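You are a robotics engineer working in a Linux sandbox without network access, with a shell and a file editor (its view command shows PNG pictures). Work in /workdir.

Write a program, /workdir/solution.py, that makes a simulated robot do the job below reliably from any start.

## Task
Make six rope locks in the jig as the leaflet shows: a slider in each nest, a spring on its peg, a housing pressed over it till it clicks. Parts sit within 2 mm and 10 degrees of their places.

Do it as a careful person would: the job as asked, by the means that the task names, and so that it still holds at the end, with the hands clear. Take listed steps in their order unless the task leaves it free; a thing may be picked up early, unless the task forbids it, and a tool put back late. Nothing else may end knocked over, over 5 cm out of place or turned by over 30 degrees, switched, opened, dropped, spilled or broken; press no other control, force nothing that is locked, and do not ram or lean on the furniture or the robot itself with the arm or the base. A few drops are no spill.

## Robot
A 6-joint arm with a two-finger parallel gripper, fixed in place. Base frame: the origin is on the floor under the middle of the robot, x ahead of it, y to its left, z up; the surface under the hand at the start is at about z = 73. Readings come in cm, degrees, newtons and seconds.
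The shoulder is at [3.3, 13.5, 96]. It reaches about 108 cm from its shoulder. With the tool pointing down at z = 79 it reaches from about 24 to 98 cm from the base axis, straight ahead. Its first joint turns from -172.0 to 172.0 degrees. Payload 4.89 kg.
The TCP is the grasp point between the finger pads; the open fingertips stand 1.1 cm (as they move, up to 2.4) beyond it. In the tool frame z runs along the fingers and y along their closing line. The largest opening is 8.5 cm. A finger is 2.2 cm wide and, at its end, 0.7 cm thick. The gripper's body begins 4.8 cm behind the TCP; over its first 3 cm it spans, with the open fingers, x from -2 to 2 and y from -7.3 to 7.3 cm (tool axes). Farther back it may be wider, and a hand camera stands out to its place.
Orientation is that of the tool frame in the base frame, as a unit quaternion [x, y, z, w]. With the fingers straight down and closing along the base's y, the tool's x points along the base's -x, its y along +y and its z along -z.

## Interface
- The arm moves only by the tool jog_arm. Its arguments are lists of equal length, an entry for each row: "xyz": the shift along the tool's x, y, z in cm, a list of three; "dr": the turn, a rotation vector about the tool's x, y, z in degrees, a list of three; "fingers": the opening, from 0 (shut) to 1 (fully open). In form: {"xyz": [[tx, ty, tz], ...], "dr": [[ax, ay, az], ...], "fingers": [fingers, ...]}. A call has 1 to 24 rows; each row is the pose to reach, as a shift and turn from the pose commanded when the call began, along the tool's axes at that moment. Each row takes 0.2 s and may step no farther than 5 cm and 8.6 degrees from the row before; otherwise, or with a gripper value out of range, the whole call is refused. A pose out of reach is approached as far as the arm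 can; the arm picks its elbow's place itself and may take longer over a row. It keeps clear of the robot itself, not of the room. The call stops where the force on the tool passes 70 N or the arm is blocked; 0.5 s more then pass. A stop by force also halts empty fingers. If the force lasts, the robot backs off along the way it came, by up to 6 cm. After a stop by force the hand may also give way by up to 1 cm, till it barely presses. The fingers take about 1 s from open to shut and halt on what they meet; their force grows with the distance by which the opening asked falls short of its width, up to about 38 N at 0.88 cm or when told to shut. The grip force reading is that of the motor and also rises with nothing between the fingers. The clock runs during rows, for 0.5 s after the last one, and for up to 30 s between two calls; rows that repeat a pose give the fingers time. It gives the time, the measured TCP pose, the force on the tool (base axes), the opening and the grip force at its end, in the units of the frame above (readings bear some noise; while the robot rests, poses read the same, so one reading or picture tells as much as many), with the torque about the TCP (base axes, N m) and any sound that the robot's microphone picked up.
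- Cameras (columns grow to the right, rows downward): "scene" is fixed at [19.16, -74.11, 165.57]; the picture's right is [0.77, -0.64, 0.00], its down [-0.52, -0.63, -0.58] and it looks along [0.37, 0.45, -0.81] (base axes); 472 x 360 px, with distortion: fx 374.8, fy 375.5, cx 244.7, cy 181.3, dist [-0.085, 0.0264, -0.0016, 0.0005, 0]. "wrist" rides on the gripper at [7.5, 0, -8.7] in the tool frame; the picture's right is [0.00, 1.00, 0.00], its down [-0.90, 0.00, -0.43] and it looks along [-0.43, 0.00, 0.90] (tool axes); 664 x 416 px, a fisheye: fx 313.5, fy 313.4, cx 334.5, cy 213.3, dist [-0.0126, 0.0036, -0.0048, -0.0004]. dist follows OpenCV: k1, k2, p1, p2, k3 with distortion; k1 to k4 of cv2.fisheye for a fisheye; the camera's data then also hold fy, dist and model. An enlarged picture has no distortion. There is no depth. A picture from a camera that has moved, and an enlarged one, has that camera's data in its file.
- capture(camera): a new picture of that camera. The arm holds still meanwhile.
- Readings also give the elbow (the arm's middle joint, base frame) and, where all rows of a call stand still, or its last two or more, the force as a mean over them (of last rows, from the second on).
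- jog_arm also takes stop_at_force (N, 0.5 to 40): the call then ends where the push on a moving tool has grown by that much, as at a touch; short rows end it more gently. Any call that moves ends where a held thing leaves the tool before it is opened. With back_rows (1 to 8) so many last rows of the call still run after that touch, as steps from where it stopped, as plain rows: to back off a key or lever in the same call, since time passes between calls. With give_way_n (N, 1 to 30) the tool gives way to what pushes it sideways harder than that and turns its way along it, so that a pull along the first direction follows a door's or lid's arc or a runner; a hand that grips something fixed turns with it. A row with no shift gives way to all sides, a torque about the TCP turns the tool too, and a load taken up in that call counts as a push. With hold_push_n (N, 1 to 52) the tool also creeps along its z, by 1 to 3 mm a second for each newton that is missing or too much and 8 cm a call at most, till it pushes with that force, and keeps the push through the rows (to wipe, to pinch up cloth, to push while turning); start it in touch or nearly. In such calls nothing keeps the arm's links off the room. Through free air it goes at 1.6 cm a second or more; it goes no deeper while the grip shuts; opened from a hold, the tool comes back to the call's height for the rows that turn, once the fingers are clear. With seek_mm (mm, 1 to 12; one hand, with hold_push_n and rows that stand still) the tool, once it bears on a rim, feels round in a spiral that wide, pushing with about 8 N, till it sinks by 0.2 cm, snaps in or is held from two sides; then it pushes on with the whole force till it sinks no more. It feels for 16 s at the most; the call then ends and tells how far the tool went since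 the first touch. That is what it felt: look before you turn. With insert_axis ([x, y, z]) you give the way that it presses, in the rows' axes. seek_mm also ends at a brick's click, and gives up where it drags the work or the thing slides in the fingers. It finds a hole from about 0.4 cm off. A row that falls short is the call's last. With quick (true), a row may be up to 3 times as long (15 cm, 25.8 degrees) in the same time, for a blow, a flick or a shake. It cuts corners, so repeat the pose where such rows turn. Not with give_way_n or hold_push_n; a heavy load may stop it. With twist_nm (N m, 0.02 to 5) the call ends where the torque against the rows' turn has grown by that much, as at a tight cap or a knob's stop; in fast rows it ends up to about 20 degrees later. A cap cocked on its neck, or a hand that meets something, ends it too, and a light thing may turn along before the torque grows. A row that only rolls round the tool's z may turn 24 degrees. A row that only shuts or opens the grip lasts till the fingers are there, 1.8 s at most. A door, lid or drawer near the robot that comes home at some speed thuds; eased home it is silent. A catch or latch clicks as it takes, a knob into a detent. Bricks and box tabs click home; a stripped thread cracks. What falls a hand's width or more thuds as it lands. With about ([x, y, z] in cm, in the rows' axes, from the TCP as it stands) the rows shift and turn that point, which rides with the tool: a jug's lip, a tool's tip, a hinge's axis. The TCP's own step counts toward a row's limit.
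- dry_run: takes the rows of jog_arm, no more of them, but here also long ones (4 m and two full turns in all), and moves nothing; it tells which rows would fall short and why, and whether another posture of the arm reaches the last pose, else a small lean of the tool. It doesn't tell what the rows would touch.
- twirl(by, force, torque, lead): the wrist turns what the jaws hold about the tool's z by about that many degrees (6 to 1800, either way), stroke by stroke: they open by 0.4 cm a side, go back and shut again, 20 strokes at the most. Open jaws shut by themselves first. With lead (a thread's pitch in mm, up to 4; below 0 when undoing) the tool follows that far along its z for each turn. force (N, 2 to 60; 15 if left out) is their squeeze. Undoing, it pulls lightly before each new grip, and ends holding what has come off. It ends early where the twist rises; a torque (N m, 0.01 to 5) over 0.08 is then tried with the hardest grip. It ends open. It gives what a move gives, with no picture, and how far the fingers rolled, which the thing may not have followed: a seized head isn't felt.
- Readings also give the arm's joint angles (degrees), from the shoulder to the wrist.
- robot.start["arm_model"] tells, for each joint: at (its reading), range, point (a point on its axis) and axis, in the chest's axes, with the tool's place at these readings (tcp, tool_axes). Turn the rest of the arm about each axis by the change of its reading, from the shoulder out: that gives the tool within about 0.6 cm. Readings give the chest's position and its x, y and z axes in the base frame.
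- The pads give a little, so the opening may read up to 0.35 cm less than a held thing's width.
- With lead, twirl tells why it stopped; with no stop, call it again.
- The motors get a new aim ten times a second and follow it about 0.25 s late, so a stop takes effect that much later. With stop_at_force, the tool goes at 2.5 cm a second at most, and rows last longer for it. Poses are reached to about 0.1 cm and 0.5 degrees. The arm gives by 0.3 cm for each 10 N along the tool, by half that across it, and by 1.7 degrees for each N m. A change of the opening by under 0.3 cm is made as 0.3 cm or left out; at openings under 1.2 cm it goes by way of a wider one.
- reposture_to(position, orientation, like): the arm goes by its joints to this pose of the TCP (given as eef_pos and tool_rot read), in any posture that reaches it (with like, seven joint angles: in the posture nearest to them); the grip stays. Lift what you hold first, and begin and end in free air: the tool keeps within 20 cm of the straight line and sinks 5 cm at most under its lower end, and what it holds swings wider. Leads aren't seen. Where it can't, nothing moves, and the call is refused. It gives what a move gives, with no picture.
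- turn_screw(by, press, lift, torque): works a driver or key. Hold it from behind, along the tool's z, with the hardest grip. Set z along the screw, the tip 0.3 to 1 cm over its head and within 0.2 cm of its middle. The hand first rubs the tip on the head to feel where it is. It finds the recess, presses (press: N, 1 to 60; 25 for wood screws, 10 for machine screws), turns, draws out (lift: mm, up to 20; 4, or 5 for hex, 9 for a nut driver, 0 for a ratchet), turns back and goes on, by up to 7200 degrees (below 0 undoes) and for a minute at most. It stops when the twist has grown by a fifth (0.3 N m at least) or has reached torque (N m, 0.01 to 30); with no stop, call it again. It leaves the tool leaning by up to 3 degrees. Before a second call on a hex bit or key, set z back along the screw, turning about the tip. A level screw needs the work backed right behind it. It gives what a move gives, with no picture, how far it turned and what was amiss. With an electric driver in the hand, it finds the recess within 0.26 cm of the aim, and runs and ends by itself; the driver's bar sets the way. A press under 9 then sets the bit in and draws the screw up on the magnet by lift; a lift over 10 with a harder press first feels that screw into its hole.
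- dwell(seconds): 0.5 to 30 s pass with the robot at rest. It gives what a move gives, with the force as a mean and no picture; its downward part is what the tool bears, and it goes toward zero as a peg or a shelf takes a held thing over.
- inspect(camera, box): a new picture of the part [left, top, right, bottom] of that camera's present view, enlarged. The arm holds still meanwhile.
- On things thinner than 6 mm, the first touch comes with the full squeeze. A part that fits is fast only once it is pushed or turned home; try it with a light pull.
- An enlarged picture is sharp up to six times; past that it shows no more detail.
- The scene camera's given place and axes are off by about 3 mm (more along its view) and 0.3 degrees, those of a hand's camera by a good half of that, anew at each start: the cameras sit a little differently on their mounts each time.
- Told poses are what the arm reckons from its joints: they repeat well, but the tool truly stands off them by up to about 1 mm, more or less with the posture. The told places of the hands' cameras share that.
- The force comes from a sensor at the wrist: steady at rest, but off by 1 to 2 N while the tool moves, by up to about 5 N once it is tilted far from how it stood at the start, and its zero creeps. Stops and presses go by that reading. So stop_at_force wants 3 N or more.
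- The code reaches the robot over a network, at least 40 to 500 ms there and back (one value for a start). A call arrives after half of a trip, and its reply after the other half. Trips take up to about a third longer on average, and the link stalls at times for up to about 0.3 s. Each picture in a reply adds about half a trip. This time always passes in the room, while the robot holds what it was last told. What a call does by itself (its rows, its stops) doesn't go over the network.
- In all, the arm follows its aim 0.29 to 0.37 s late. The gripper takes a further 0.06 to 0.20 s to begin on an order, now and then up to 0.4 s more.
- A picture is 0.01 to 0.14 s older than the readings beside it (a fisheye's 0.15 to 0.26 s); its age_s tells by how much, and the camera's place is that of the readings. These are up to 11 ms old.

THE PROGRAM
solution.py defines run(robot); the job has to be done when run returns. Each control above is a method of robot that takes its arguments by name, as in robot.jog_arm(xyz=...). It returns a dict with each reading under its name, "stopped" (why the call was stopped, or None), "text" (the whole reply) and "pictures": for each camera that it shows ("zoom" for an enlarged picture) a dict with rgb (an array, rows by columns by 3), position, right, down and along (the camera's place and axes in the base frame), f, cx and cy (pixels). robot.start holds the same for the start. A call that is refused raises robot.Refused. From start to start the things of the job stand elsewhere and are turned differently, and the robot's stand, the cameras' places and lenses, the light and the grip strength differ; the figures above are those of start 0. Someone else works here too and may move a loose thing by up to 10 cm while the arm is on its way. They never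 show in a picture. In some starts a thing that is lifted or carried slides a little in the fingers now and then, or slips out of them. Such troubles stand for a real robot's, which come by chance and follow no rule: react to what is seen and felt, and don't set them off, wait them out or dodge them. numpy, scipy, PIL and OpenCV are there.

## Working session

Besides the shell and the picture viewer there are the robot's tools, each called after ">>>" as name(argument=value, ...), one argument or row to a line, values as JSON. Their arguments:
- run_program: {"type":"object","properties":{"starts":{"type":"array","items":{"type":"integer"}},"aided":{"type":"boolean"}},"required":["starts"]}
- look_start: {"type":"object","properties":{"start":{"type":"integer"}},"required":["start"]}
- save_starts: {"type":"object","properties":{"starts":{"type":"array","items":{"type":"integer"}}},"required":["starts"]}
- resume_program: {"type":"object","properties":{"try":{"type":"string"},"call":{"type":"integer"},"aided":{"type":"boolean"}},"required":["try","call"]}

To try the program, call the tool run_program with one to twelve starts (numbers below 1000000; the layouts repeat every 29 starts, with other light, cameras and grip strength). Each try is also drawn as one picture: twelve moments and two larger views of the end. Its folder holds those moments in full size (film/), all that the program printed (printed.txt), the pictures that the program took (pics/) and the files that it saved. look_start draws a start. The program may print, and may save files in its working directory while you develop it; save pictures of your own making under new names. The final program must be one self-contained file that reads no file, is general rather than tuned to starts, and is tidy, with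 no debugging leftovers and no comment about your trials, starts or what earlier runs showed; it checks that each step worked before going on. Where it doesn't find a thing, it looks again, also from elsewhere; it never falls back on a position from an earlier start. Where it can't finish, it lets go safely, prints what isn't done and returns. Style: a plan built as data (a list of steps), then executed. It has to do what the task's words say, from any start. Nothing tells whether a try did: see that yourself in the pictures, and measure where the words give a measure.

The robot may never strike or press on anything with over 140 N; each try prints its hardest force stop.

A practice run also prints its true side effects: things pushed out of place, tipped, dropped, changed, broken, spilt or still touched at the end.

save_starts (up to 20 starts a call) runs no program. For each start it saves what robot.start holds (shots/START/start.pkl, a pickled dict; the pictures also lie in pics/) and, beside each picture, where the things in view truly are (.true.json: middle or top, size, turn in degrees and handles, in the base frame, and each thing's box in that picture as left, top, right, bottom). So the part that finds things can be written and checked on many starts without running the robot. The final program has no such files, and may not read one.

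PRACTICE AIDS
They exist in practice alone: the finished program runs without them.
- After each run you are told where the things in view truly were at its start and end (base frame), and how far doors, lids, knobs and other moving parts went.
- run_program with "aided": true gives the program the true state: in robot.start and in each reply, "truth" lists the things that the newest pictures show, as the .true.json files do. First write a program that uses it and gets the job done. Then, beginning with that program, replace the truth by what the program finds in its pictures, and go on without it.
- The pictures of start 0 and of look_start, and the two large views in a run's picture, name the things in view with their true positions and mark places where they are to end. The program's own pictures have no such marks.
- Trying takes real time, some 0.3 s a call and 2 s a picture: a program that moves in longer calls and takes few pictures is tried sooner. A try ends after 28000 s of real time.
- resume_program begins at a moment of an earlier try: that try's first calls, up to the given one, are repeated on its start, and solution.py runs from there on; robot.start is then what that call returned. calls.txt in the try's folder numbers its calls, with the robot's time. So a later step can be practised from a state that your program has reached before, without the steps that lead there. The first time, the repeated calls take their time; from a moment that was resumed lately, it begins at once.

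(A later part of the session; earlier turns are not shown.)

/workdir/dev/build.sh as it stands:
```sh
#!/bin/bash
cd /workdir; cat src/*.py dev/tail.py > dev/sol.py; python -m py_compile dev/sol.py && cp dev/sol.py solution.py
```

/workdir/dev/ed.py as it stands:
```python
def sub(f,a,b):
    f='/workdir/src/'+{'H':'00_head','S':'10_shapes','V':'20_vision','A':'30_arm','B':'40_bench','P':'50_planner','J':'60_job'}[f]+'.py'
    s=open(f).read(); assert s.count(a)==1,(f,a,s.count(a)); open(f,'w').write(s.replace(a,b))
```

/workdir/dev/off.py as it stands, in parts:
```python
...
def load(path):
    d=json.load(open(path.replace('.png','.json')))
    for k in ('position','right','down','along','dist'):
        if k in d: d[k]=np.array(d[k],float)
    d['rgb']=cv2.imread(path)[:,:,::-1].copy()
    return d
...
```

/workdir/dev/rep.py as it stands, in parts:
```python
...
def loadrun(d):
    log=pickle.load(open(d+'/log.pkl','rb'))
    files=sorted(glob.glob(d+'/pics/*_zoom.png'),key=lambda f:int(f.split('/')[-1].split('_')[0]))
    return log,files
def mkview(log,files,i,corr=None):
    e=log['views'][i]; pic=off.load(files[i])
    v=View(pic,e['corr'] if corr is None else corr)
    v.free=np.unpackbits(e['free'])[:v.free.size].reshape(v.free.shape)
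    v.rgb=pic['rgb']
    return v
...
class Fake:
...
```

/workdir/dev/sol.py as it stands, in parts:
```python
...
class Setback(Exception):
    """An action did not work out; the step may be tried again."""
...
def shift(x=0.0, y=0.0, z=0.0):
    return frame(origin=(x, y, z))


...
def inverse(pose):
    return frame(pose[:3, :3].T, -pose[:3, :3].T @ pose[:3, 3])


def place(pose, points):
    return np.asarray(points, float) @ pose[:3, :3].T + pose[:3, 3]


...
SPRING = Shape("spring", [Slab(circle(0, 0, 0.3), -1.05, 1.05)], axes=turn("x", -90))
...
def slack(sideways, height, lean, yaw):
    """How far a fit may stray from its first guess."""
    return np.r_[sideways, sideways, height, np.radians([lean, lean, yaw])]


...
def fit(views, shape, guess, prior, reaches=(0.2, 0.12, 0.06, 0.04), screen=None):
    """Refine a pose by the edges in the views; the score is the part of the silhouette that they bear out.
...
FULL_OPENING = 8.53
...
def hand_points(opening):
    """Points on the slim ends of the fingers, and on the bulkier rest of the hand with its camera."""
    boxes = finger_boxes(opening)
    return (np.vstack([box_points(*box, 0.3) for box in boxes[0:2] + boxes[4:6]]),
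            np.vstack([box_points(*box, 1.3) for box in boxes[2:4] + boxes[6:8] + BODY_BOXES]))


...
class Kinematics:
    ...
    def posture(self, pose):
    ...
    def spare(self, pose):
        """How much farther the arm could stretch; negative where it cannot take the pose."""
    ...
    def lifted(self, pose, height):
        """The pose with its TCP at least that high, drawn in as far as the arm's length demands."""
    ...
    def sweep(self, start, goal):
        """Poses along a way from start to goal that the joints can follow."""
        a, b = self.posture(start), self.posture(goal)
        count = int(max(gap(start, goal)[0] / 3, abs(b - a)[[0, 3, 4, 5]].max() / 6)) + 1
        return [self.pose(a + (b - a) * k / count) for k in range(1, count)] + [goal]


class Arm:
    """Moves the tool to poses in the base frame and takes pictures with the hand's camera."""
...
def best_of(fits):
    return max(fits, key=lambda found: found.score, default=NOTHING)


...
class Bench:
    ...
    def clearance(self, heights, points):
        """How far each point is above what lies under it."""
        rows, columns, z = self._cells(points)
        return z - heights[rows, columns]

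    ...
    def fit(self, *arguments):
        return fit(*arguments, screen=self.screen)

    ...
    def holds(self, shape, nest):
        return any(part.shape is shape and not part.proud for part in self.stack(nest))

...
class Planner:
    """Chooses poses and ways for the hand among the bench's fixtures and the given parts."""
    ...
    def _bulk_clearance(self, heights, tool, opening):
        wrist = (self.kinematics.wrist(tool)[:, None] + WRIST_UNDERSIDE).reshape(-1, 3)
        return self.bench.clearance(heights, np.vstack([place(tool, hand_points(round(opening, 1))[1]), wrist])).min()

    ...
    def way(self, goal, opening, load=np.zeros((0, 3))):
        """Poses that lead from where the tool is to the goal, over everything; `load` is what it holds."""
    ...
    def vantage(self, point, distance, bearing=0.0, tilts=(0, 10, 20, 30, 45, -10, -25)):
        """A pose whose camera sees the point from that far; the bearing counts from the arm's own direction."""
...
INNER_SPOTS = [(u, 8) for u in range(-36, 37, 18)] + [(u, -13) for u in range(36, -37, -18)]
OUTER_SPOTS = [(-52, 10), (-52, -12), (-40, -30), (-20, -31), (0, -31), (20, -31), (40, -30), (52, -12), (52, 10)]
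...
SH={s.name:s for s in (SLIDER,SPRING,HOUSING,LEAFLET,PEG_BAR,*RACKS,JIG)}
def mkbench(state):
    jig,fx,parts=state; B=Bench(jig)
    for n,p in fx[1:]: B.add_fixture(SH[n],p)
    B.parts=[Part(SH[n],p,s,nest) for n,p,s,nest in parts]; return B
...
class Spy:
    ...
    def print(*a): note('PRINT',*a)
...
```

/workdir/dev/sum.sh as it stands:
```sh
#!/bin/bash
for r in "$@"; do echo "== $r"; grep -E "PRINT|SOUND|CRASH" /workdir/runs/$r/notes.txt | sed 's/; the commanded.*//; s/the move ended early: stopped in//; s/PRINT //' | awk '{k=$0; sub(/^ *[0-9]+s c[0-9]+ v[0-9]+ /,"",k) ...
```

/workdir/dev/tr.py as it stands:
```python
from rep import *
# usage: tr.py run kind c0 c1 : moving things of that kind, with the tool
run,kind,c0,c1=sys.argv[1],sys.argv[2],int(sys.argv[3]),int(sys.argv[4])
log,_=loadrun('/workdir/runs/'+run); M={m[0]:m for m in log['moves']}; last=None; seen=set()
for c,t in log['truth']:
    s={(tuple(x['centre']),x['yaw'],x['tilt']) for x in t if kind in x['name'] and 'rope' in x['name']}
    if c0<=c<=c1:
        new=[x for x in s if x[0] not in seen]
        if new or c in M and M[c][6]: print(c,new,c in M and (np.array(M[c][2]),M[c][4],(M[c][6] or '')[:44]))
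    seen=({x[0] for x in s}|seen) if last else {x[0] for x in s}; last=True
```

>>> run_program(
  starts=[4,12,14,15,16,17,18,19],
  aided=true,
)

```text
start 4: the program ran to its end; ended at 1146 s after 500 calls; force stops 0; side effects: none; picture: runs/026_start4/film.png
truly, at the start (base frame, cm): rope lock slider middle [47.1, -50.7, 74.3], turned -96.0 degrees; rope lock spring middle [73.6, -63.5, 74.0], turned 108.0 degrees; rope lock slider middle [46.1, -61.9, 74.3], turned 40.0 degrees; rope lock spring middle [47.2, -73.2, 74.0], turned 65.0 degrees; rope lock slider middle [66.6, -47.5, 74.3], turned 83.0 degrees; rope lock spring middle [66.6, -65.5, 74.0], turned 156.0 degrees; rope lock slider middle [67.4, -39.3, 74.3], turned 160.0 degrees; rope lock spring middle [43.9, -55.0, 74.0], turned -78.0 degrees; rope lock slider middle [59.1, -43.8, 75.3], turned -20.0 degrees; rope lock spring middle [71.6, -63.8, 74.0], turned 31.0 degrees; rope lock slider middle [75.3, -57.0, 74.3], turned 178.0 degrees; rope lock spring middle [42.0, -73.9, 74.0], turned 43.0 degrees; rope lock housing middle [58.3, -31.1, 74.6], turned -133.0 degrees; rope lock housing middle [45.7, -28.3, 73.6], turned 149.0 degrees; rope lock housing middle [38.8, -19.9, 73.6], turned -144.0 degrees; rope lock housing middle [58.1, -37.5, 74.6], turned -127.0 degrees
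truly, at the end (base frame, cm): rope lock spring middle [55.2, -27.5, 76.4], turned 117.0 degrees; rope lock spring middle [60.8, -27.6, 76.4], turned 162.0 degrees; rope lock slider middle [60.8, -27.5, 75.3], turned -90.0 degrees; rope lock slider middle [55.2, -27.5, 75.3], turned 90.0 degrees; rope lock housing middle [60.8, -34.0, 76.3], turned 90.0 degrees; rope lock housing middle [55.2, -40.4, 76.3], turned 90.0 degrees; rope lock housing middle [55.2, -27.5, 76.3], turned -90.0 degrees; rope lock housing middle [60.8, -40.4, 76.3], turned 90.0 degrees; rope lock housing middle [60.8, -27.5, 76.3], turned 90.0 degrees; rope lock housing middle [55.2, -33.9, 76.3], turned 90.0 degrees; housing rack middle [58.0, -11.5, 73.9], turned -90.0 degrees; slider rack middle [58.0, -56.5, 73.9], turned -90.0 degrees; rope lock leaflet middle [84.2, -32.3, 86.3], turned -90.0 degrees; spring rack middle [58.0, -69.0, 73.9], turned -90.0 degrees
0 setbacks;  939s c500 v107 PRINT Six rope locks are assembled.

start 12: the program ran to its end; ended at 1282 s after 593 calls; force stops 0; side effects: none; picture: runs/026_start12/film.png
truly, at the start (base frame, cm): rope lock slider middle [58.4, -62.5, 74.3], turned -75.0 degrees; rope lock slider middle [73.8, -50.6, 75.3], turned 125.0 degrees; rope lock slider middle [75.2, -56.8, 73.3], turned -120.0 degrees; rope lock slider middle [78.1, -72.6, 74.3], turned -163.0 degrees; rope lock slider middle [64.7, -68.4, 75.5], turned 35.0 degrees; rope lock slider middle [54.8, -79.9, 74.3], turned -141.0 degrees; rope lock housing middle [54.2, -47.8, 73.6], turned -157.0 degrees; rope lock housing middle [79.2, -36.7, 73.6], turned -148.0 degrees; rope lock housing middle [61.1, -50.6, 74.1], turned -104.0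 degrees; rope lock housing middle [52.0, -37.2, 73.6], turned 63.0 degrees; rope lock housing middle [61.3, -10.2, 73.6], turned 77.0 degrees; rope lock housing middle [67.2, -34.3, 74.6], turned -66.0 degrees
truly, at the end (base frame, cm): rope lock spring middle [70.8, -37.6, 76.4], turned 115.0 degrees; rope lock slider middle [65.2, -37.6, 75.3], turned 90.0 degrees; rope lock spring middle [65.2, -37.6, 76.4], turned 55.0 degrees; rope lock slider middle [70.8, -37.6, 75.3], turned 90.0 degrees; rope lock housing middle [70.8, -44.0, 76.3], turned 90.0 degrees; rope lock housing middle [65.2, -44.1, 76.3], turned -90.0 degrees; rope lock housing middle [70.8, -37.6, 76.3], turned 90.0 degrees; rope lock housing middle [65.2, -50.4, 76.3], turned 90.0 degrees; rope lock housing middle [65.2, -37.6, 76.3], turned -90.0 degrees; rope lock housing middle [70.8, -50.4, 76.3], turned 90.0 degrees; housing rack middle [68.0, -21.5, 73.9], turned -90.0 degrees; slider rack middle [68.0, -66.5, 73.9], turned -90.0 degrees; rope lock leaflet middle [95.7, -44.0, 86.3], turned -92.0 degrees; spring rack middle [68.0, -79.0, 73.9], turned -90.0 degrees
3 setbacks; 1047s c593 v123 PRINT Six rope locks are assembled.

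start 14: the program ran to its end; ended at 1188 s after 549 calls; force stops 0; side effects: none; picture: runs/026_start14/film.png
truly, at the start (base frame, cm): rope lock slider middle [51.8, -45.2, 74.3], turned 160.0 degrees; rope lock slider middle [63.4, -37.2, 75.3], turned -41.0 degrees; rope lock spring middle [69.7, -63.6, 75.2], turned -45.0 degrees; rope lock slider middle [72.3, -69.9, 74.3], turned -37.0 degrees; rope lock spring middle [59.4, -68.1, 74.0], turned -153.0 degrees; rope lock slider middle [72.2, -32.9, 74.3], turned 12.0 degrees; rope lock spring middle [54.8, -40.0, 74.0], turned 115.0 degrees; rope lock slider middle [76.7, -21.7, 74.3], turned -13.0 degrees; rope lock spring middle [68.6, -69.7, 74.0], turned -119.0 degrees; rope lock slider middle [47.6, -59.6, 74.3], turned 28.0 degrees; rope lock spring middle [75.6, -62.5, 74.0], turned 25.0 degrees; rope lock housing middle [64.7, 0.0, 74.8], turned -90.0 degrees; rope lock housing middle [72.5, -23.1, 73.6], turned -91.0 degrees; rope lock housing middle [61.7, -17.5, 74.6], turned -41.0 degrees; rope lock housing middle [36.9, -23.8, 73.6], turned -76.0 degrees; rope lock housing middle [54.9, -21.7, 73.6], turned -76.0 degrees
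truly, at the end (base frame, cm): rope lock spring middle [60.3, -22.6, 76.4], turned -86.0 degrees; rope lock slider middle [65.8, -22.6, 75.3], turned -90.0 degrees; rope lock slider middle [60.2, -22.6, 75.3], turned -90.0 degrees; rope lock spring middle [65.8, -22.5, 76.4], turned -130.0 degrees; rope lock housing middle [60.2, -35.5, 76.3], turned 90.0 degrees; rope lock housing middle [65.8, -35.4, 76.3], turned 90.0 degrees; rope lock housing middle [65.8, -22.6, 76.3], turned 90.0 degrees; rope lock housing middle [60.2, -22.6, 76.3], turned -90.0 degrees; rope lock housing middle [65.8, -28.9, 76.3], turned 90.0 degrees; rope lock housing middle [60.2, -29.0, 76.3], turned 90.0 degrees; slider rack middle [60.8, -51.1, 73.9], turned -103.0 degrees; housing rack middle [62.2, -5.4, 73.9], turned -89.0 degrees; rope lock leaflet middle [91.5, -27.4, 86.3], turned -91.0 degrees; spring rack middle [63.0, -64.0, 73.9], turned -90.0 degrees
2 setbacks; 1017s c549 v124 PRINT Six rope locks are assembled.

start 15: the program ran to its end; ended at 1107 s after 517 calls; force stops 0; side effects: none; picture: runs/026_start15/film.png
truly, at the start (base frame, cm): rope lock slider middle [60.6, -31.7, 74.3], turned -96.0 degrees; rope lock slider middle [75.1, -70.8, 74.3], turned 54.0 degrees; rope lock slider middle [57.0, -54.7, 74.3], turned -78.0 degrees; rope lock slider middle [60.1, -70.3, 74.3], turned 83.0 degrees; rope lock slider middle [51.8, -31.8, 74.3], turned 71.0 degrees; rope lock slider middle [55.3, -39.6, 74.3], turned 177.0 degrees; rope lock housing middle [56.5, 0.7, 73.6], turned -86.0 degrees; rope lock housing middle [76.7, -26.4, 73.6], turned 67.0 degrees; rope lock housing middle [73.0, -29.1, 74.6], turned -92.0 degrees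; rope lock housing middle [65.9, -14.7, 74.2], turned 66.0 degrees; rope lock housing middle [44.0, -17.9, 73.6], turned -31.0 degrees; rope lock housing middle [74.2, -40.0, 74.4], turned -138.0 degrees; housing rack middle [68.0, -6.5, 73.9], turned -90.0 degrees
truly, at the end (base frame, cm): rope lock slider middle [65.2, -22.6, 75.3], turned 90.0 degrees; rope lock spring middle [70.8, -22.7, 76.4], turned 171.0 degrees; rope lock slider middle [70.8, -22.7, 75.3], turned 90.0 degrees; rope lock spring middle [65.2, -22.6, 76.4], turned 101.0 degrees; rope lock housing middle [65.2, -29.0, 76.3], turned 90.0 degrees; rope lock housing middle [70.8, -29.0, 76.3], turned 90.0 degrees; rope lock housing middle [70.8, -22.7, 76.3], turned -90.0 degrees; rope lock housing middle [65.2, -22.6, 76.3], turned -90.0 degrees; rope lock housing middle [65.2, -35.5, 76.3], turned 90.0 degrees; rope lock housing middle [70.8, -35.4, 76.3], turned 90.0 degrees; rope lock leaflet middle [91.6, -29.7, 86.3], turned -86.0 degrees; housing rack middle [68.0, -6.5, 73.9], turned -90.0 degrees; slider rack middle [68.0, -51.5, 73.9], turned -90.0 degrees; spring rack middle [68.0, -64.0, 73.9], turned -90.0 degrees
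2 setbacks;  896s c517 v113 PRINT Six rope locks are assembled.

start 16: the program ran to its end; ended at 4518 s after 1968 calls; force stops 0; side effects: none; picture: runs/026_start16/film.png
truly, at the start (base frame, cm): rope lock slider middle [45.0, -48.3, 74.3], turned -36.0 degrees; rope lock slider middle [67.4, -69.9, 74.3], turned -88.0 degrees; rope lock spring middle [71.3, -71.8, 74.0], turned -163.0 degrees; rope lock slider middle [63.2, -20.9, 75.3], turned -47.0 degrees; rope lock spring middle [48.1, -59.4, 74.0], turned -14.0 degrees; rope lock slider middle [47.8, -31.7, 74.3], turned 81.0 degrees; rope lock spring middle [40.1, -45.0, 74.0], turned 38.0 degrees; rope lock slider middle [71.7, -50.5, 74.3], turned -108.0 degrees; rope lock slider middle [68.6, -43.2, 74.3], turned 42.0 degrees; rope lock housing middle [69.1, -25.7, 73.6], turned 70.0 degrees; rope lock housing middle [52.7, 10.5, 73.6], turned 164.0 degrees; rope lock housing middle [40.3, -1.4, 73.6], turned -7.0 degrees; rope lock housing middle [45.6, -13.8, 73.6], turned 16.0 degrees; rope lock housing middle [62.7, -14.1, 74.3], turned 11.0 degrees; rope lock housing middle [57.6, -33.3, 74.6], turned 76.0 degrees; housing rack middle [58.0, -6.5, 73.9], turned -90.0 degrees
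truly, at the end (base frame, cm): rope lock slider middle [55.2, -22.6, 75.3], turned -90.0 degrees; rope lock housing middle [55.2, -35.4, 76.3], turned -90.0 degrees; rope lock housing middle [60.8, -22.6, 76.3], turned -90.0 degrees; rope lock housing middle [60.8, -28.9, 76.3], turned -90.0 degrees; rope lock housing middle [18.1, -20.6, 74.4], turned 0.0 degrees; rope lock housing middle [55.2, -29.1, 76.3], turned 90.0 degrees; rope lock housing middle [60.8, -35.4, 76.3], turned 90.0 degrees; housing rack middle [58.0, -6.5, 73.9], turned -90.0 degrees
24 setbacks; 3821s c1968 v862 PRINT Not fitted: housing 6

start 17: the program ran to its end; ended at 1634 s after 761 calls; force stops 0; side effects: none; picture: runs/026_start17/film.png
truly, at the start (base frame, cm): rope lock slider middle [71.5, -23.1, 74.3], turned -170.0 degrees; rope lock slider middle [59.3, -69.7, 74.3], turned 113.0 degrees; rope lock slider middle [52.2, -35.3, 74.3], turned -170.0 degrees; rope lock slider middle [47.1, -41.5, 74.3], turned 80.0 degrees; rope lock slider middle [59.3, -52.1, 75.5], turned -43.0 degrees; rope lock slider middle [72.7, -35.2, 74.3], turned -38.0 degrees; rope lock housing middle [70.3, -14.8, 73.6], turned -67.0 degrees; rope lock housing middle [77.2, -11.1, 73.6], turned 178.0 degrees; rope lock housing middle [44.9, -16.5, 73.6], turned 27.0 degrees; rope lock housing middle [73.3, -29.0, 73.6], turned 119.0 degrees; rope lock housing middle [76.4, -20.4, 73.6], turned -43.0 degrees; rope lock housing middle [58.6, -10.4, 74.2], turned -15.0 degrees
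truly, at the end (base frame, cm): rope lock spring middle [60.2, -22.7, 76.4], turned 163.0 degrees; rope lock slider middle [65.8, -22.7, 75.3], turned -90.0 degrees; rope lock slider middle [60.2, -22.7, 75.3], turned -90.0 degrees; rope lock spring middle [65.8, -22.6, 76.4], turned 141.0 degrees; rope lock housing middle [65.8, -22.7, 76.3], turned -90.0 degrees; rope lock housing middle [60.2, -22.7, 76.3], turned -90.0 degrees; rope lock housing middle [65.8, -35.5, 76.3], turned 90.0 degrees; rope lock housing middle [65.8, -29.1, 76.3], turned -90.0 degrees; rope lock housing middle [60.2, -35.4, 76.3], turned 90.0 degrees; rope lock housing middle [60.2, -29.1, 76.3], turned -90.0 degrees; slider rack middle [62.1, -50.4, 73.9], turned -87.0 degrees; housing rack middle [61.8, -2.1, 73.9], turned -84.0 degrees; rope lock leaflet middle [90.9, -29.6, 86.3], turned -91.0 degrees; spring rack middle [64.9, -62.6, 73.9], turned -84.0 degrees
4 setbacks; 1367s c761 v191 PRINT Six rope locks are assembled.

start 18: the program ran to its end; ended at 1075 s after 511 calls; force stops 0; side effects: none; picture: runs/026_start18/film.png
truly, at the start (base frame, cm): rope lock slider middle [74.7, -71.4, 74.3], turned 82.0 degrees; rope lock spring middle [70.1, -59.9, 74.0], turned 127.0 degrees; rope lock slider middle [77.1, -64.5, 74.3], turned -130.0 degrees; rope lock spring middle [73.2, -48.0, 74.0], turned -55.0 degrees; rope lock slider middle [49.9, -45.4, 74.3], turned 72.0 degrees; rope lock spring middle [46.3, -43.1, 74.0], turned -110.0 degrees; rope lock slider middle [71.9, -43.3, 74.3], turned 45.0 degrees; rope lock spring middle [67.4, -30.9, 75.0], turned 89.0 degrees; rope lock slider middle [53.1, -41.1, 74.3], turned 95.0 degrees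; rope lock spring middle [79.8, -52.6, 74.0], turned -162.0 degrees; rope lock slider middle [46.9, -35.3, 74.3], turned 26.0 degrees; rope lock spring middle [56.5, -41.9, 74.0], turned 20.0 degrees; rope lock housing middle [73.8, -6.0, 73.6], turned 30.0 degrees; rope lock housing middle [52.0, -22.9, 73.6], turned 156.0 degrees; rope lock housing middle [44.6, -23.5, 73.6], turned 119.0 degrees; rope lock housing middle [74.9, -23.5, 73.6], turned -16.0 degrees
truly, at the end (base frame, cm): rope lock slider middle [60.2, -22.6, 75.3], turned -90.0 degrees; rope lock spring middle [60.2, -22.6, 76.4], turned 127.0 degrees; rope lock spring middle [65.8, -22.6, 76.4], turned 68.0 degrees; rope lock slider middle [65.8, -22.6, 75.3], turned 90.0 degrees; rope lock housing middle [60.2, -22.6, 76.3], turned 90.0 degrees; rope lock housing middle [60.2, -35.4, 76.3], turned 90.0 degrees; rope lock housing middle [65.8, -29.1, 76.3], turned 90.0 degrees; rope lock housing middle [65.8, -35.5, 76.3], turned 90.0 degrees; rope lock housing middle [60.2, -29.0, 76.3], turned -89.0 degrees; rope lock housing middle [65.8, -22.6, 76.3], turned -90.0 degrees; housing rack middle [60.8, -6.4, 73.9], turned -94.0 degrees; slider rack middle [63.0, -51.5, 73.9], turned -90.0 degrees; rope lock leaflet middle [89.6, -26.5, 86.3], turned -89.0 degrees; spring rack middle [63.0, -64.0, 73.9], turned -90.0 degrees
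1 setbacks;  918s c511 v112 PRINT Six rope locks are assembled.

start 19: the program ran to its end; ended at 1321 s after 606 calls; force stops 0; side effects: none; picture: runs/026_start19/film.png
truly, at the start (base frame, cm): rope lock slider middle [74.9, -75.3, 74.3], turned -137.0 degrees; rope lock slider middle [53.3, -50.5, 74.3], turned -6.0 degrees; rope lock slider middle [84.1, -59.5, 74.3], turned 148.0 degrees; rope lock slider middle [58.7, -77.5, 74.3], turned 89.0 degrees; rope lock slider middle [63.7, -64.8, 73.3], turned 17.0 degrees; rope lock slider middle [51.3, -42.4, 74.3], turned 58.0 degrees; rope lock housing middle [76.1, -5.9, 73.6], turned -8.0 degrees; rope lock housing middle [67.6, -40.6, 74.6], turned -77.0 degrees; rope lock housing middle [82.1, -40.5, 73.6], turned 1.0 degrees; rope lock housing middle [62.2, -36.3, 74.6], turned 60.0 degrees; rope lock housing middle [68.3, -12.3, 74.3], turned -75.0 degrees; rope lock housing middle [74.3, 2.3, 73.6], turned 53.0 degrees
truly, at the end (base frame, cm): rope lock slider middle [70.8, -27.7, 75.3], turned 90.0 degrees; rope lock spring middle [70.8, -27.6, 76.4], turned 130.0 degrees; rope lock slider middle [65.2, -27.6, 75.3], turned -90.0 degrees; rope lock spring middle [65.2, -27.6, 76.4], turned 93.0 degrees; rope lock housing middle [70.8, -27.7, 76.3], turned -90.0 degrees; rope lock housing middle [70.8, -40.4, 76.3], turned -90.0 degrees; rope lock housing middle [65.2, -27.6, 76.3], turned 90.0 degrees; rope lock housing middle [65.2, -34.1, 76.3], turned -90.0 degrees; rope lock housing middle [70.8, -34.0, 76.3], turned -90.0 degrees; rope lock housing middle [65.2, -40.5, 76.3], turned 90.0 degrees; slider rack middle [68.0, -55.6, 73.9], turned -85.0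 degrees; housing rack middle [59.3, -10.6, 73.9], turned -100.0 degrees; rope lock leaflet middle [96.1, -34.2, 86.3], turned -89.0 degrees; spring rack middle [68.0, -69.0, 73.9], turned -90.0 degrees
1 setbacks; 1100s c606 v136 PRINT Six rope locks are assembled.
```

```bash
cd /workdir/dev; N=14 bash sum.sh 026_start12 026_start14 026_start15 026_start16 026_start17 026_start18 026_start19; grep -n -B12 -m1 "housing.*left the tool" ../runs/026_start16/notes.txt | cut -c1-120
```

```text
== 026_start12
 317s c119 v30 fit slider 3: the slider has slid in the fingers
 372s c157 v38 fit slider 4: the slider is not as it was seen before
 732s c394 v87 fit housing 2:  row 7: the held thing left the tool
1047s c593 v123 Six rope locks are assembled.
== 026_start14
 391s c155 v43 fit slider 4: the slider has slid in the fingers
 536s c257 v67 fit spring 3:  row 6: the held thing left the tool
1017s c549 v124 Six rope locks are assembled.
== 026_start15
 519s c287 v70 fit housing 1:  row 8: the held thing left the tool
 586s c330 v78 fit housing 2:  row 13: the held thing left the tool
 896s c517 v113 Six rope locks are assembled.
== 026_start16
 456s c228 v59 fit spring 5:  row 18: the held thing left the tool
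 578s c305 v77 fit housing 2:  row 13: the held thing left the tool
 642s c340 v94 fit housing 2: there is no free way
      x1 more
1086s c586 v156 fit housing 6: no loose housing is in sight
      x9 more
2460s c1283 v502 check the locks: no loose housing is in sight
      x9 more
3821s c1968 v862 Not fitted: housing 6
== 026_start17
 212s c59 v25 clear the jig:  row 5: the held thing left the tool
 365s c160 v43 fit slider 4: the slider does not go on
 400s c183 v49 fit slider 4:  row 13: the held thing left the tool
1155s c630 v162 fit housing 4:  row 14: the held thing left the tool
1367s c761 v191 Six rope locks are assembled.
== 026_start18
 689s c369 v86 fit housing 4:  row 15: the held thing left the tool
 918s c511 v112 Six rope locks are assembled.
== 026_start19
 394s c169 v38 fit slider 5:  row 13: the held thing left the tool
1100s c606 v136 Six rope locks are assembled.
115- 533s c277 v72 step fit housing 1
116- 535s c279 v73 refit housing 0.93 1.00 0.07
117- 538s c282 v73 grip housing 1.12 1.11 [-0.04 -0.01 0.01]
118- 544s c285 v74 seat housing 0.93 1.00 [-0.01 0.00 -0.01]
119- 544s c285 v74 coil 1.00
120- 546s c287 v75 hold housing 0.85 0.85 [0.02 0.02 0.00]
121- 552s c289 v75 ins housing 0.00 0.00 0.17 [0.04 0.02] [-0.30 0.00 -0.80]
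122- 559s c293 v75 press 26.10 -0.01 True
123- 563s c297 v76 verify housing 0.92 1.00 [-0.01 -0.00 -0.03]
124- 563s c297 v76 step fit housing 2
125- 568s c300 v77 refit housing 0.98 1.00 0.10
126- 572s c303 v77 grip housing 4.16 4.20 [0.01 0.05 -0.03]
127: 578s c305 v77 PRINT fit housing 2: the move ended early: stopped in row 13: the held thing left the tool; the comma
```

View /workdir/runs/026_start16/film.png

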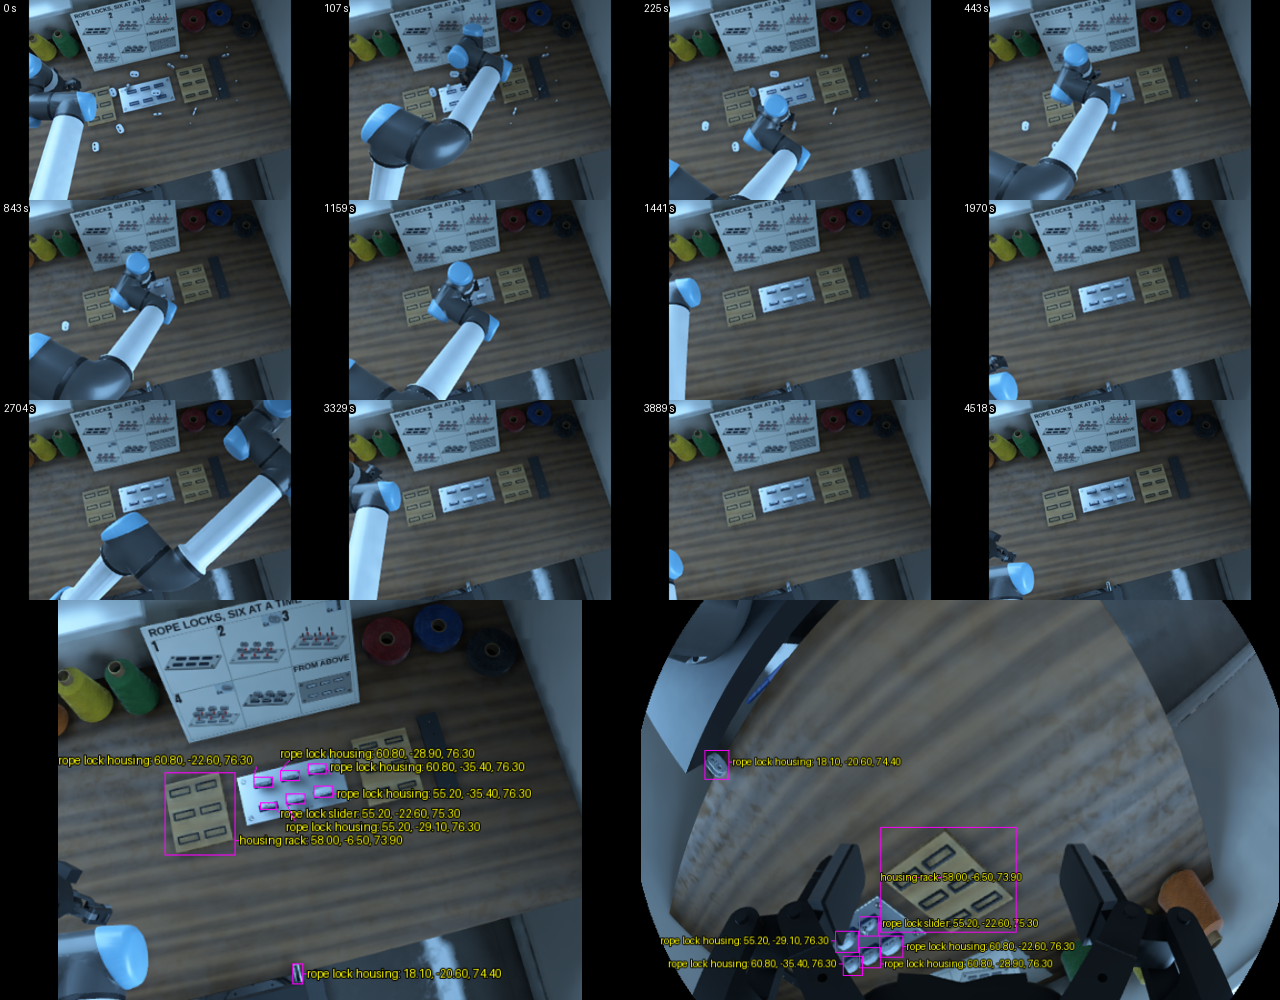

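```bash
cd /workdir/dev; python tr.py 026_start16 housing 298 345; python - <<'E'
import pickle,numpy as np
from scipy.spatial.transform import Rotation as R
D=pickle.load(open('/workdir/runs/026_start16/log.pkl','rb'))
for m in D['moves']:
    if 302<=m[0]<=307: print(m[0],round(m[1],1),np.round(m[2],1),np.round(R.from_quat(m[3]).as_matrix()[:,2],2),np.round(R.from_quat(m[3]).as_matrix()[:,1],2),m[4],m[5],(m[6] or '')[:20])
print([ (c,x['centre'],x['yaw'],x['tilt']) for c,t in D['truth'] for x in t if 'lock housing' in x['name'] and x['centre'][0]<38][:5])
E
awk '/step fit slider 4/,/step fit slider 5/' ../runs/026_start17/notes.txt | cut -c1-130; python tr.py 026_start17 slider 120 200
```

```text
304 [((45.6, -13.8, 76.5), 16.0, 90)] (array([ 45.91, -14.81,  78.66]), 4.16, '')
305 [((22.2, -20.2, 75.0), -177.0, 25)] (array([ 45.53, -20.81,  83.01]), 2.0, 'stopped in row 13: the held thing left the t')
306 [((18.1, -20.5, 74.6), 0.0, 164)] (array([ 45.52, -20.83,  86.07]), 0.0, '')
307 [((18.1, -20.6, 74.4), 0.0, 180)] (array([ 45.15, -19.49,  89.86]), 8.53, '')
345 [((40.4, -1.3, 73.6), -7.0, 90)] (array([40.39, -1.41, 75.57]), 4.16, '')
302 660.4 [ 45.9 -14.8  75.7] [-0.16  0.55 -0.82] [-0.96 -0.28 -0.  ] 5.25 [0.6, 0.0, -0.4] 
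303 662.6 [ 45.9 -14.8  75.7] [-0.16  0.55 -0.82] [-0.96 -0.28 -0.  ] 4.16 [0.7, -0.1, -0.5] 
304 665.0 [ 45.9 -14.8  78.7] [-0.16  0.55 -0.82] [-0.96 -0.28 -0.  ] 4.16 [0.6, 0.6, -1.2] 
305 668.3 [ 45.5 -20.8  83. ] [-0.27  0.61 -0.74] [-0.57  0.52  0.64] 2.0 [0.4, 0.3, -1.4] stopped in row 13: t
306 670.7 [ 45.5 -20.8  86.1] [-0.27  0.61 -0.74] [-0.57  0.52  0.64] 0.0 [0.6, 0.5, -1.4] 
307 677.5 [ 45.2 -19.5  89.9] [-0. -0. -1.] [ 0.93  0.38 -0.  ] 8.53 [-0.3, 0.3, -1.0] 
[(305, [22.2, -20.2, 75.0], -177.0, 25), (306, [18.1, -20.5, 74.6], 0.0, 164), (307, [18.1, -20.6, 74.4], 0.0, 180), (308, [18.1, -20.6, 74.4], 0.0, 180), (309, [18.1, -20.6, 74.4], 0.0, 180)]
 308s c120 v40 step fit slider 4
 310s c122 v41 refit slider 0.94 1.00 0.03
 310s c122 v41 refit spring 0.88 1.00 0.00
 314s c125 v41 grip slider 0.64 0.66 [-0.00 -0.01 0.07]
 319s c128 v42 seat slider 1.00 1.00 [0.01 0.01 -0.00]
 321s c130 v43 hold slider 0.74 0.75 [-0.14 0.01 0.00]
 326s c132 v43 ins slider 0.00 0.00 0.63 [0.01 0.01] [0.10 -0.30 1.30]
 330s c135 v43 ins slider 0.00 0.00 0.61 [0.02 -0.01] [-0.60 -0.20 0.70]
 335s c138 v43 ins slider 0.00 0.06 0.58 [0.03 0.04] [-0.20 -0.20 1.30]
 339s c141 v43 ins slider 0.00 -0.06 0.62 [0.03 -0.03] [-1.50 -0.20 1.20]
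 344s c144 v43 ins slider 0.12 0.00 0.62 [0.06 -0.05] [-0.10 0.10 0.90]
 348s c147 v43 ins slider -0.12 0.00 0.58 [-0.07 -0.03] [-0.50 -0.20 0.70]
 352s c150 v43 ins slider 0.12 0.06 0.60 [0.05 0.02] [0.00 0.10 0.90]
 356s c153 v43 ins slider -0.12 -0.06 0.60 [-0.07 -0.04] [-0.50 -0.50 0.50]
 360s c156 v43 ins slider 0.12 -0.06 0.61 [0.04 -0.06] [-0.80 0.00 1.00]
 364s c159 v43 ins slider -0.12 0.06 0.59 [-0.10 -0.01] [0.20 -0.30 0.70]
 365s c160 v43 PRINT fit slider 4: the slider does not go on
 378s c167 v46 read 3 0.16 0.20 0.42
 382s c170 v46 set slider 0.58
 393s c178 v49 refit slider 0.94 1.00 0.01
 395s c181 v49 grip slider 0.67 0.66 [0.01 -0.01 -0.03]
 400s c183 v49 PRINT fit slider 4: the move ended early: stopped in row 13: the held thing left the tool; the commanded pose is no
 411s c190 v52 read 3 0.17 0.20 0.51
 464s c222 v68 refit slider 0.94 1.00 0.05
 466s c225 v68 grip slider 0.64 0.66 [-0.00 -0.02 -0.05]
 471s c228 v69 seat slider 1.00 1.00 [0.00 -0.00 -0.00]
 474s c230 v70 hold slider 0.92 0.92 [-0.03 -0.01 -0.00]
 478s c232 v70 ins slider 0.00 0.00 -0.01 [0.04 0.01] [-0.50 0.40 2.70]
 480s c235 v71 verify slider 0.95 0.95 [0.04 -0.00 0.00]
 480s c235 v71 step fit slider 5
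126 [((47.1, -41.5, 77.3), 80.0, 0)] (array([ 47.14, -41.45,  79.84]), 0.64, '')
127 [((60.2, -38.4, 79.3), 90.0, 1)] (array([ 60.19, -38.37,  82.46]), 0.64, '')
129 [((60.2, -35.4, 79.3), 90.0, 1)] (array([ 60.22, -35.36,  82.44]), 0.64, '')
131 [((60.2, -35.4, 76.0), 90.0, 1)] (array([ 60.24, -35.38,  79.09]), 0.64, '')
132 [((60.2, -35.4, 75.3), 90.0, 1)] (array([ 60.26, -35.4 ,  78.46]), 0.64, 'stopped in row 11: the force on the tool cha')
133 [((60.2, -35.4, 75.9), 90.0, 1)] (array([ 60.27, -35.39,  79.03]), 0.64, '')
135 [] (array([ 60.28, -35.43,  78.44]), 0.64, 'stopped in row 10: the force on the tool cha')
138 [((60.2, -35.5, 75.3), 90.0, 1)] (array([ 60.23, -35.42,  78.41]), 0.64, 'stopped in row 10: the force on the tool cha')
140 [((60.3, -35.4, 76.0), 90.0, 1)] (array([ 60.34, -35.45,  79.08]), 0.64, '')
141 [] (array([ 60.31, -35.44,  78.45]), 0.64, 'stopped in row 10: the force on the tool cha')
142 [((60.2, -35.5, 75.9), 90.0, 1)] (array([ 60.29, -35.43,  79.01]), 0.64, '')
143 [((60.2, -35.6, 76.0), 90.0, 1)] (array([ 60.32, -35.57,  79.1 ]), 0.64, '')
144 [] (array([ 60.33, -35.46,  78.45]), 0.64, 'stopped in row 11: the force on the tool cha')
146 [((60.3, -35.3, 75.9), 90.0, 1)] (array([ 60.33, -35.31,  79.08]), 0.64, '')
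147 [((60.2, -35.3, 75.3), 90.0, 1)] (array([ 60.31, -35.33,  78.41]), 0.64, 'stopped in row 10: the force on the tool cha')
148 [((60.2, -35.3, 75.9), 90.0, 1)] (array([ 60.31, -35.32,  79.05]), 0.64, '')
150 [] (array([ 60.26, -35.46,  78.43]), 0.64, 'stopped in row 10: the force on the tool cha')
153 [] (array([ 60.32, -35.33,  78.43]), 0.64, 'stopped in row 10: the force on the tool cha')
155 [((60.3, -35.5, 76.0), 90.0, 2)] (array([ 60.37, -35.52,  79.08]), 0.64, '')
156 [((60.3, -35.5, 75.3), 90.0, 3)] (array([ 60.34, -35.45,  78.44]), 0.67, 'stopped in row 10: the force on the tool cha')
157 [((60.3, -35.5, 75.9), 90.0, 3)] (array([ 60.3 , -35.48,  79.04]), 0.67, '')
159 [] (array([ 60.28, -35.31,  78.42]), 0.67, 'stopped in row 11: the force on the tool cha')
161 [((60.2, -35.3, 78.9), 90.0, 2)] (array([ 60.28, -35.31,  82.04]), 0.67, '')
162 [((59.9, -34.1, 86.7), 107.0, 2)] (array([ 59.93, -34.08,  89.82]), 0.64, '')
164 [((58.9, -35.5, 86.7), -173.0, 1)] (array([ 58.91, -35.48,  89.82]), 0.64, '')
166 [((58.0, -28.9, 86.6), -180.0, 20)] (array([ 56.99, -28.9 ,  89.58]), 0.64, '')
168 [((52.0, -25.1, 76.7), 150.0, 2)] (array([ 52.06, -25.04,  79.8 ]), 0.64, '')
169 [((52.0, -25.1, 74.4), 150.0, 1)] (array([ 52.07, -25.05,  77.52]), 0.64, '')
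170 [((52.0, -25.1, 74.3), 150.0, 1)] (array([ 52.05, -25.03,  77.41]), 0.64, 'stopped in row 4: the force on the tool chan')
182 [((52.0, -25.1, 77.3), 150.0, 0)] (array([ 52.04, -25.08,  79.94]), 0.67, '')
183 [((61.2, -46.7, 75.1), 102.0, 74)] (array([ 60.31, -38.42,  82.53]), 0.0, 'stopped in row 13: the held thing left the t')
184 [((61.0, -46.8, 75.1), 98.0, 64)] (array([ 60.35, -38.41,  85.53]), 0.0, '')
```

```bash
cd /workdir/dev; cat hold.py; python - <<'E'
from rep import *
log,_=loadrun('/workdir/runs/026_start16')
arm=Arm(Fake(16)); K=arm.kinematics
e=log['views'][94]; B=mkbench(e['state']); arm.aim=e['tool']; print(K.posture(arm.aim),place(B.to_jig,e['point']))
P=Planner(B,arm,B.parts,[])
for b in (0,30,-50):
  for u,v in INNER_SPOTS+OUTER_SPOTS:
    pose=P.vantage(place(B.jig,[u,v,1]),37,b)
    if pose is None: print(b,u,v,'no vantage'); continue
    try: P.way(pose,FULL_OPENING)
    except Setback:
        print(b,u,v,'no way',K.posture(pose),[round(K.spare(p)) for p in K.sweep(arm.aim,pose)])
E
```

```text
from rep import *
import sys
ims=[]
for run in sys.argv[1:]:
    log,files=loadrun('/workdir/runs/'+run); T=dict(log.get('truth',[]))
    for i,e in enumerate(log['views']):
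        if e['tag']!='check_hold': continue
        v=mkview(log,files,i); n,hold=e['load']; pose=e['tool']@hold; sh=SH[n]
        t=[x for x in T.get(e['call'],[]) if n in x['name'] and 'rope' in x['name']]
        t=min(t,key=lambda x:np.linalg.norm(x['centre']-pose[:3,3])) if t else None
        d=e['tool'][:3,:3].T@(t['centre']-pose[:3,3]) if t else None
        if sh is SPRING: f=find_coil(v,pose,0.7,v.free)
        else: f=best_of(fit([v],sh,pose@shift(x=a),slack(0.2,0.001,0.5,0.5)) for a in (0,-0.3,0.3,-0.6,0.6))
        m=e['tool'][:3,:3].T@(f.pose[:3,3]-pose[:3,3])
        ray=unit(pose[:3,3]-v.eye); perp=np.cross(e['tool'][:3,1],ray)
        print(run[-2:],i,n[:2],'truth',d,t and t['tilt'],'fit %.2f %.2f'%(f.score,f.share),m,'perp %.2f'%(perp@(f.pose[:3,3]-pose[:3,3])),'true perp %.2f'%(perp@(t['centre']-pose[:3,3])) if t else '')
        if len(ims)<18: ims.append(cv2.resize(draw(v,[(sh,pose),(sh,f.pose,(0,255,0))]),(500,500),interpolation=cv2.INTER_AREA))
ims=[ims[k] for k in (0,3,6,9,12,15)]
cv2.imwrite('o.png',np.vstack([np.hstack(ims[:3]),np.hstack(ims[3:])]))
[-16.27  22.7  100.12  -0.07   0.09 -56.4 ] [-36. -13.   1.]
```

```bash
cd /workdir/dev; python - <<'E'
from ed import sub
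sub('P','''    def way(self, goal, opening, load=np.zeros((0, 3))):
        """Poses that lead from where the tool is to the goal, over everything; `load` is what it holds."""
        start, ceiling = self.arm.aim, np.maximum(self.coarse, 3.0)
        ends = np.vstack([hand_points(round(opening, 1))[0][::5], load])
        for height in self.bench.table + np.array([0, 10, 12, 15, 19, 24, 30, 38]):
            up, over = (self.kinematics.lifted(pose, height) for pose in (start, goal))
            poses = self.kinematics.sweep(up, over)
            if all(self.kinematics.spare(pose) > -0.2 and self._bulk_clearance(ceiling, pose, opening) > 1.5
                   and self.bench.clearance(ceiling, place(pose, ends)).min() > 1.0 for pose in [up] + poses):
                return [up] + poses + [goal]
        raise Setback("there is no free way")
''','''    def _leg(self, start, goal, opening, load):
        """The lowest way over everything between two poses, or None."""
        ends = np.vstack([hand_points(round(opening, 1))[0][::5], load])
        for height in self.bench.table + np.array([6, 7, 8, 9, 10, 12, 15, 19, 24, 30, 38]):
            up, over = (self.kinematics.lifted(pose, height) for pose in (start, goal))
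            poses = [up] + self.kinematics.sweep(up, over)
            if all(self.bench.clearance(self.ceiling, place(pose, ends)).min() > 1.0
                   and self.kinematics.spare(pose) > -0.2 and self._bulk_clearance(self.ceiling, pose, opening) > 1.5
                   for pose in poses):
                return poses + [goal]
        return None

    def way(self, goal, opening, load):
        """Poses that lead to the goal, by way of an easy posture if need be; `load` is what the tool holds."""
        direct = self._leg(self.arm.aim, goal, opening, load)
        if direct:
            return direct
        first, *_, roll = self.kinematics.posture(goal)
        easy = self.kinematics.pose([first, 40, self.bench.table + 25, 0, 0, roll])
        legs = self._leg(self.arm.aim, easy, opening, load), self._leg(easy, goal, opening, load)
        if not all(legs):
            self.kinematics.denied += [goal] if legs[0] else []
            raise Setback("there is no free way")
        return legs[0] + legs[1]
''')
sub('P','''for n in (1, 3, 5, 15))
''','''for n in (1, 3, 5, 15))
        self.ceiling = np.maximum(self.coarse, 3.0)
''')
sub('P','''        ceiling, ends = np.maximum(self.coarse, 3.0), hand_points(round(FULL_OPENING, 1))[0][::5]
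''','''        ends = hand_points(round(FULL_OPENING, 1))[0][::5]
''')
sub('P','''self.bench.clearance(ceiling, place(pose, ends)).min() > 2):''','''self.bench.clearance(self.ceiling, place(pose, ends)).min() > 2):''')
sub('P','''            self.kinematics.denied += [goal] if legs[0] else []
''','')
E
bash build.sh; cat > hold2.py <<'E'
from rep import *
for run in sys.argv[1:]:
    log,files=loadrun('/workdir/runs/'+run); T=dict(log.get('truth',[]))
    for i,e in enumerate(log['views']):
        if e['tag']!='check_hold': continue
        n,hold=e['load']; pose=e['tool']@hold; sh=SH[n]
        if sh is SPRING: continue
        v=mkview(log,files,i)
        t=[x for x in T.get(e['call'],[]) if n in x['name'] and 'rope' in x['name']]
        t=min(t,key=lambda x:np.linalg.norm(x['centre']-pose[:3,3])) if t else None
        d=pose[:3,:3].T@(t['centre']-pose[:3,3]) if t else np.zeros(3)
        H=list(itertools.product((0,-0.3,0.3,-0.6,0.6),(0,-0.3,0.3,-0.6,0.6)))
        fits=[fit([v],sh,pose@shift(x=a,y=b),slack(0.2,0.001,0.5,0.5)) for a,b in H]
        f=best_of(fits); m=(inverse(pose)@f.pose)[:3,3]; m0=(inverse(pose)@fits[0].pose)[:3,3]
        if np.abs(d).max()>0.22 or f.score>fits[0].score+0.04: print(run,i,n[:2],'truth',d,t and t['tilt'],'fit0 %.2f best %.2f'%(fits[0].score,f.score),m0,m)
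E
timeout 560 python hold2.py 026_start17 026_start12 026_start14 021_start10 026_start15 026_start18 026_start19 021_start13
```

```text
026_start17 43 sl truth [-0.03 -0.66 -0.02] 1 fit0 0.74 best 0.93 [-0.14 -0.    0.01] [ 0.02 -0.6   0.01]
026_start17 153 ho truth [-0.01 -0.29 -0.01] 1 fit0 0.71 best 0.76 [ 0.02 -0.    0.04] [-0.12 -0.3   0.06]
026_start12 30 sl truth [-0.73  0.    0.02] 0 fit0 0.52 best 0.81 [ 0.09  0.   -0.02] [-0.71 -0.    0.  ]
026_start12 93 ho truth [-0.02 -0.24  0.01] 1 fit0 0.72 best 0.83 [ 0.08 -0.   -0.02] [-0.06 -0.3  -0.02]
026_start14 43 sl truth [-0.25 -0.05 -0.05] 1 fit0 0.62 best 0.88 [ 0.11  0.   -0.07] [-0.27  0.   -0.05]
026_start14 92 ho truth [ 0.04 -0.29 -0.05] 1 fit0 0.78 best 0.91 [ 0.16 -0.   -0.02] [-0.09 -0.3   0.01]
026_start14 96 ho truth [ 0.06 -0.05 -0.03] 0 fit0 0.68 best 0.74 [ 0.04 -0.   -0.01] [-0.15 -0.3   0.01]
026_start14 111 ho truth [ 0.1  -3.83  5.59] 0 fit0 0.86 best 0.86 [-0.03 -0.    0.02] [-0.03 -0.    0.02]
026_start14 117 ho truth [ 0.11 -0.08  0.01] 0 fit0 0.79 best 0.85 [ 0.03  0.   -0.  ] [-0.16 -0.3   0.01]
021_start10 94 ho truth [ 0.05 -0.1  -0.03] 0 fit0 0.75 best 0.80 [0.05 0.   0.03] [0.07 0.   0.03]
021_start10 99 ho truth [ 0.   -0.46 -0.01] 1 fit0 0.57 best 0.90 [ 0.05 -0.    0.  ] [-0.13 -0.6   0.02]
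021_start10 110 ho truth [-0.01 -0.32 -0.01] 0 fit0 0.77 best 0.88 [ 0.12 -0.   -0.01] [ 0.02 -0.3   0.  ]
026_start18 73 ho truth [-0.06  0.07 -0.03] 0 fit0 0.87 best 0.92 [-0.04  0.    0.  ] [ 0.21  0.6  -0.01]
026_start18 84 ho truth [-6.42 -3.64 -0.  ] 0 fit0 0.76 best 0.76 [-0.02 -0.    0.02] [-0.02 -0.    0.02]
026_start18 99 ho truth [-0.17 -3.67  5.54] 0 fit0 0.78 best 0.78 [-0.08 -0.    0.01] [-0.08 -0.    0.01]
026_start18 105 ho truth [-0.06 -0.08 -0.01] 1 fit0 0.73 best 0.85 [0.11 0.   0.02] [-0.12 -0.3   0.03]
021_start13 128 ho truth [-0.05  0.07  0.06] 1 fit0 0.73 best 0.77 [-0.01 -0.    0.03] [-0.18 -0.3   0.04]
```

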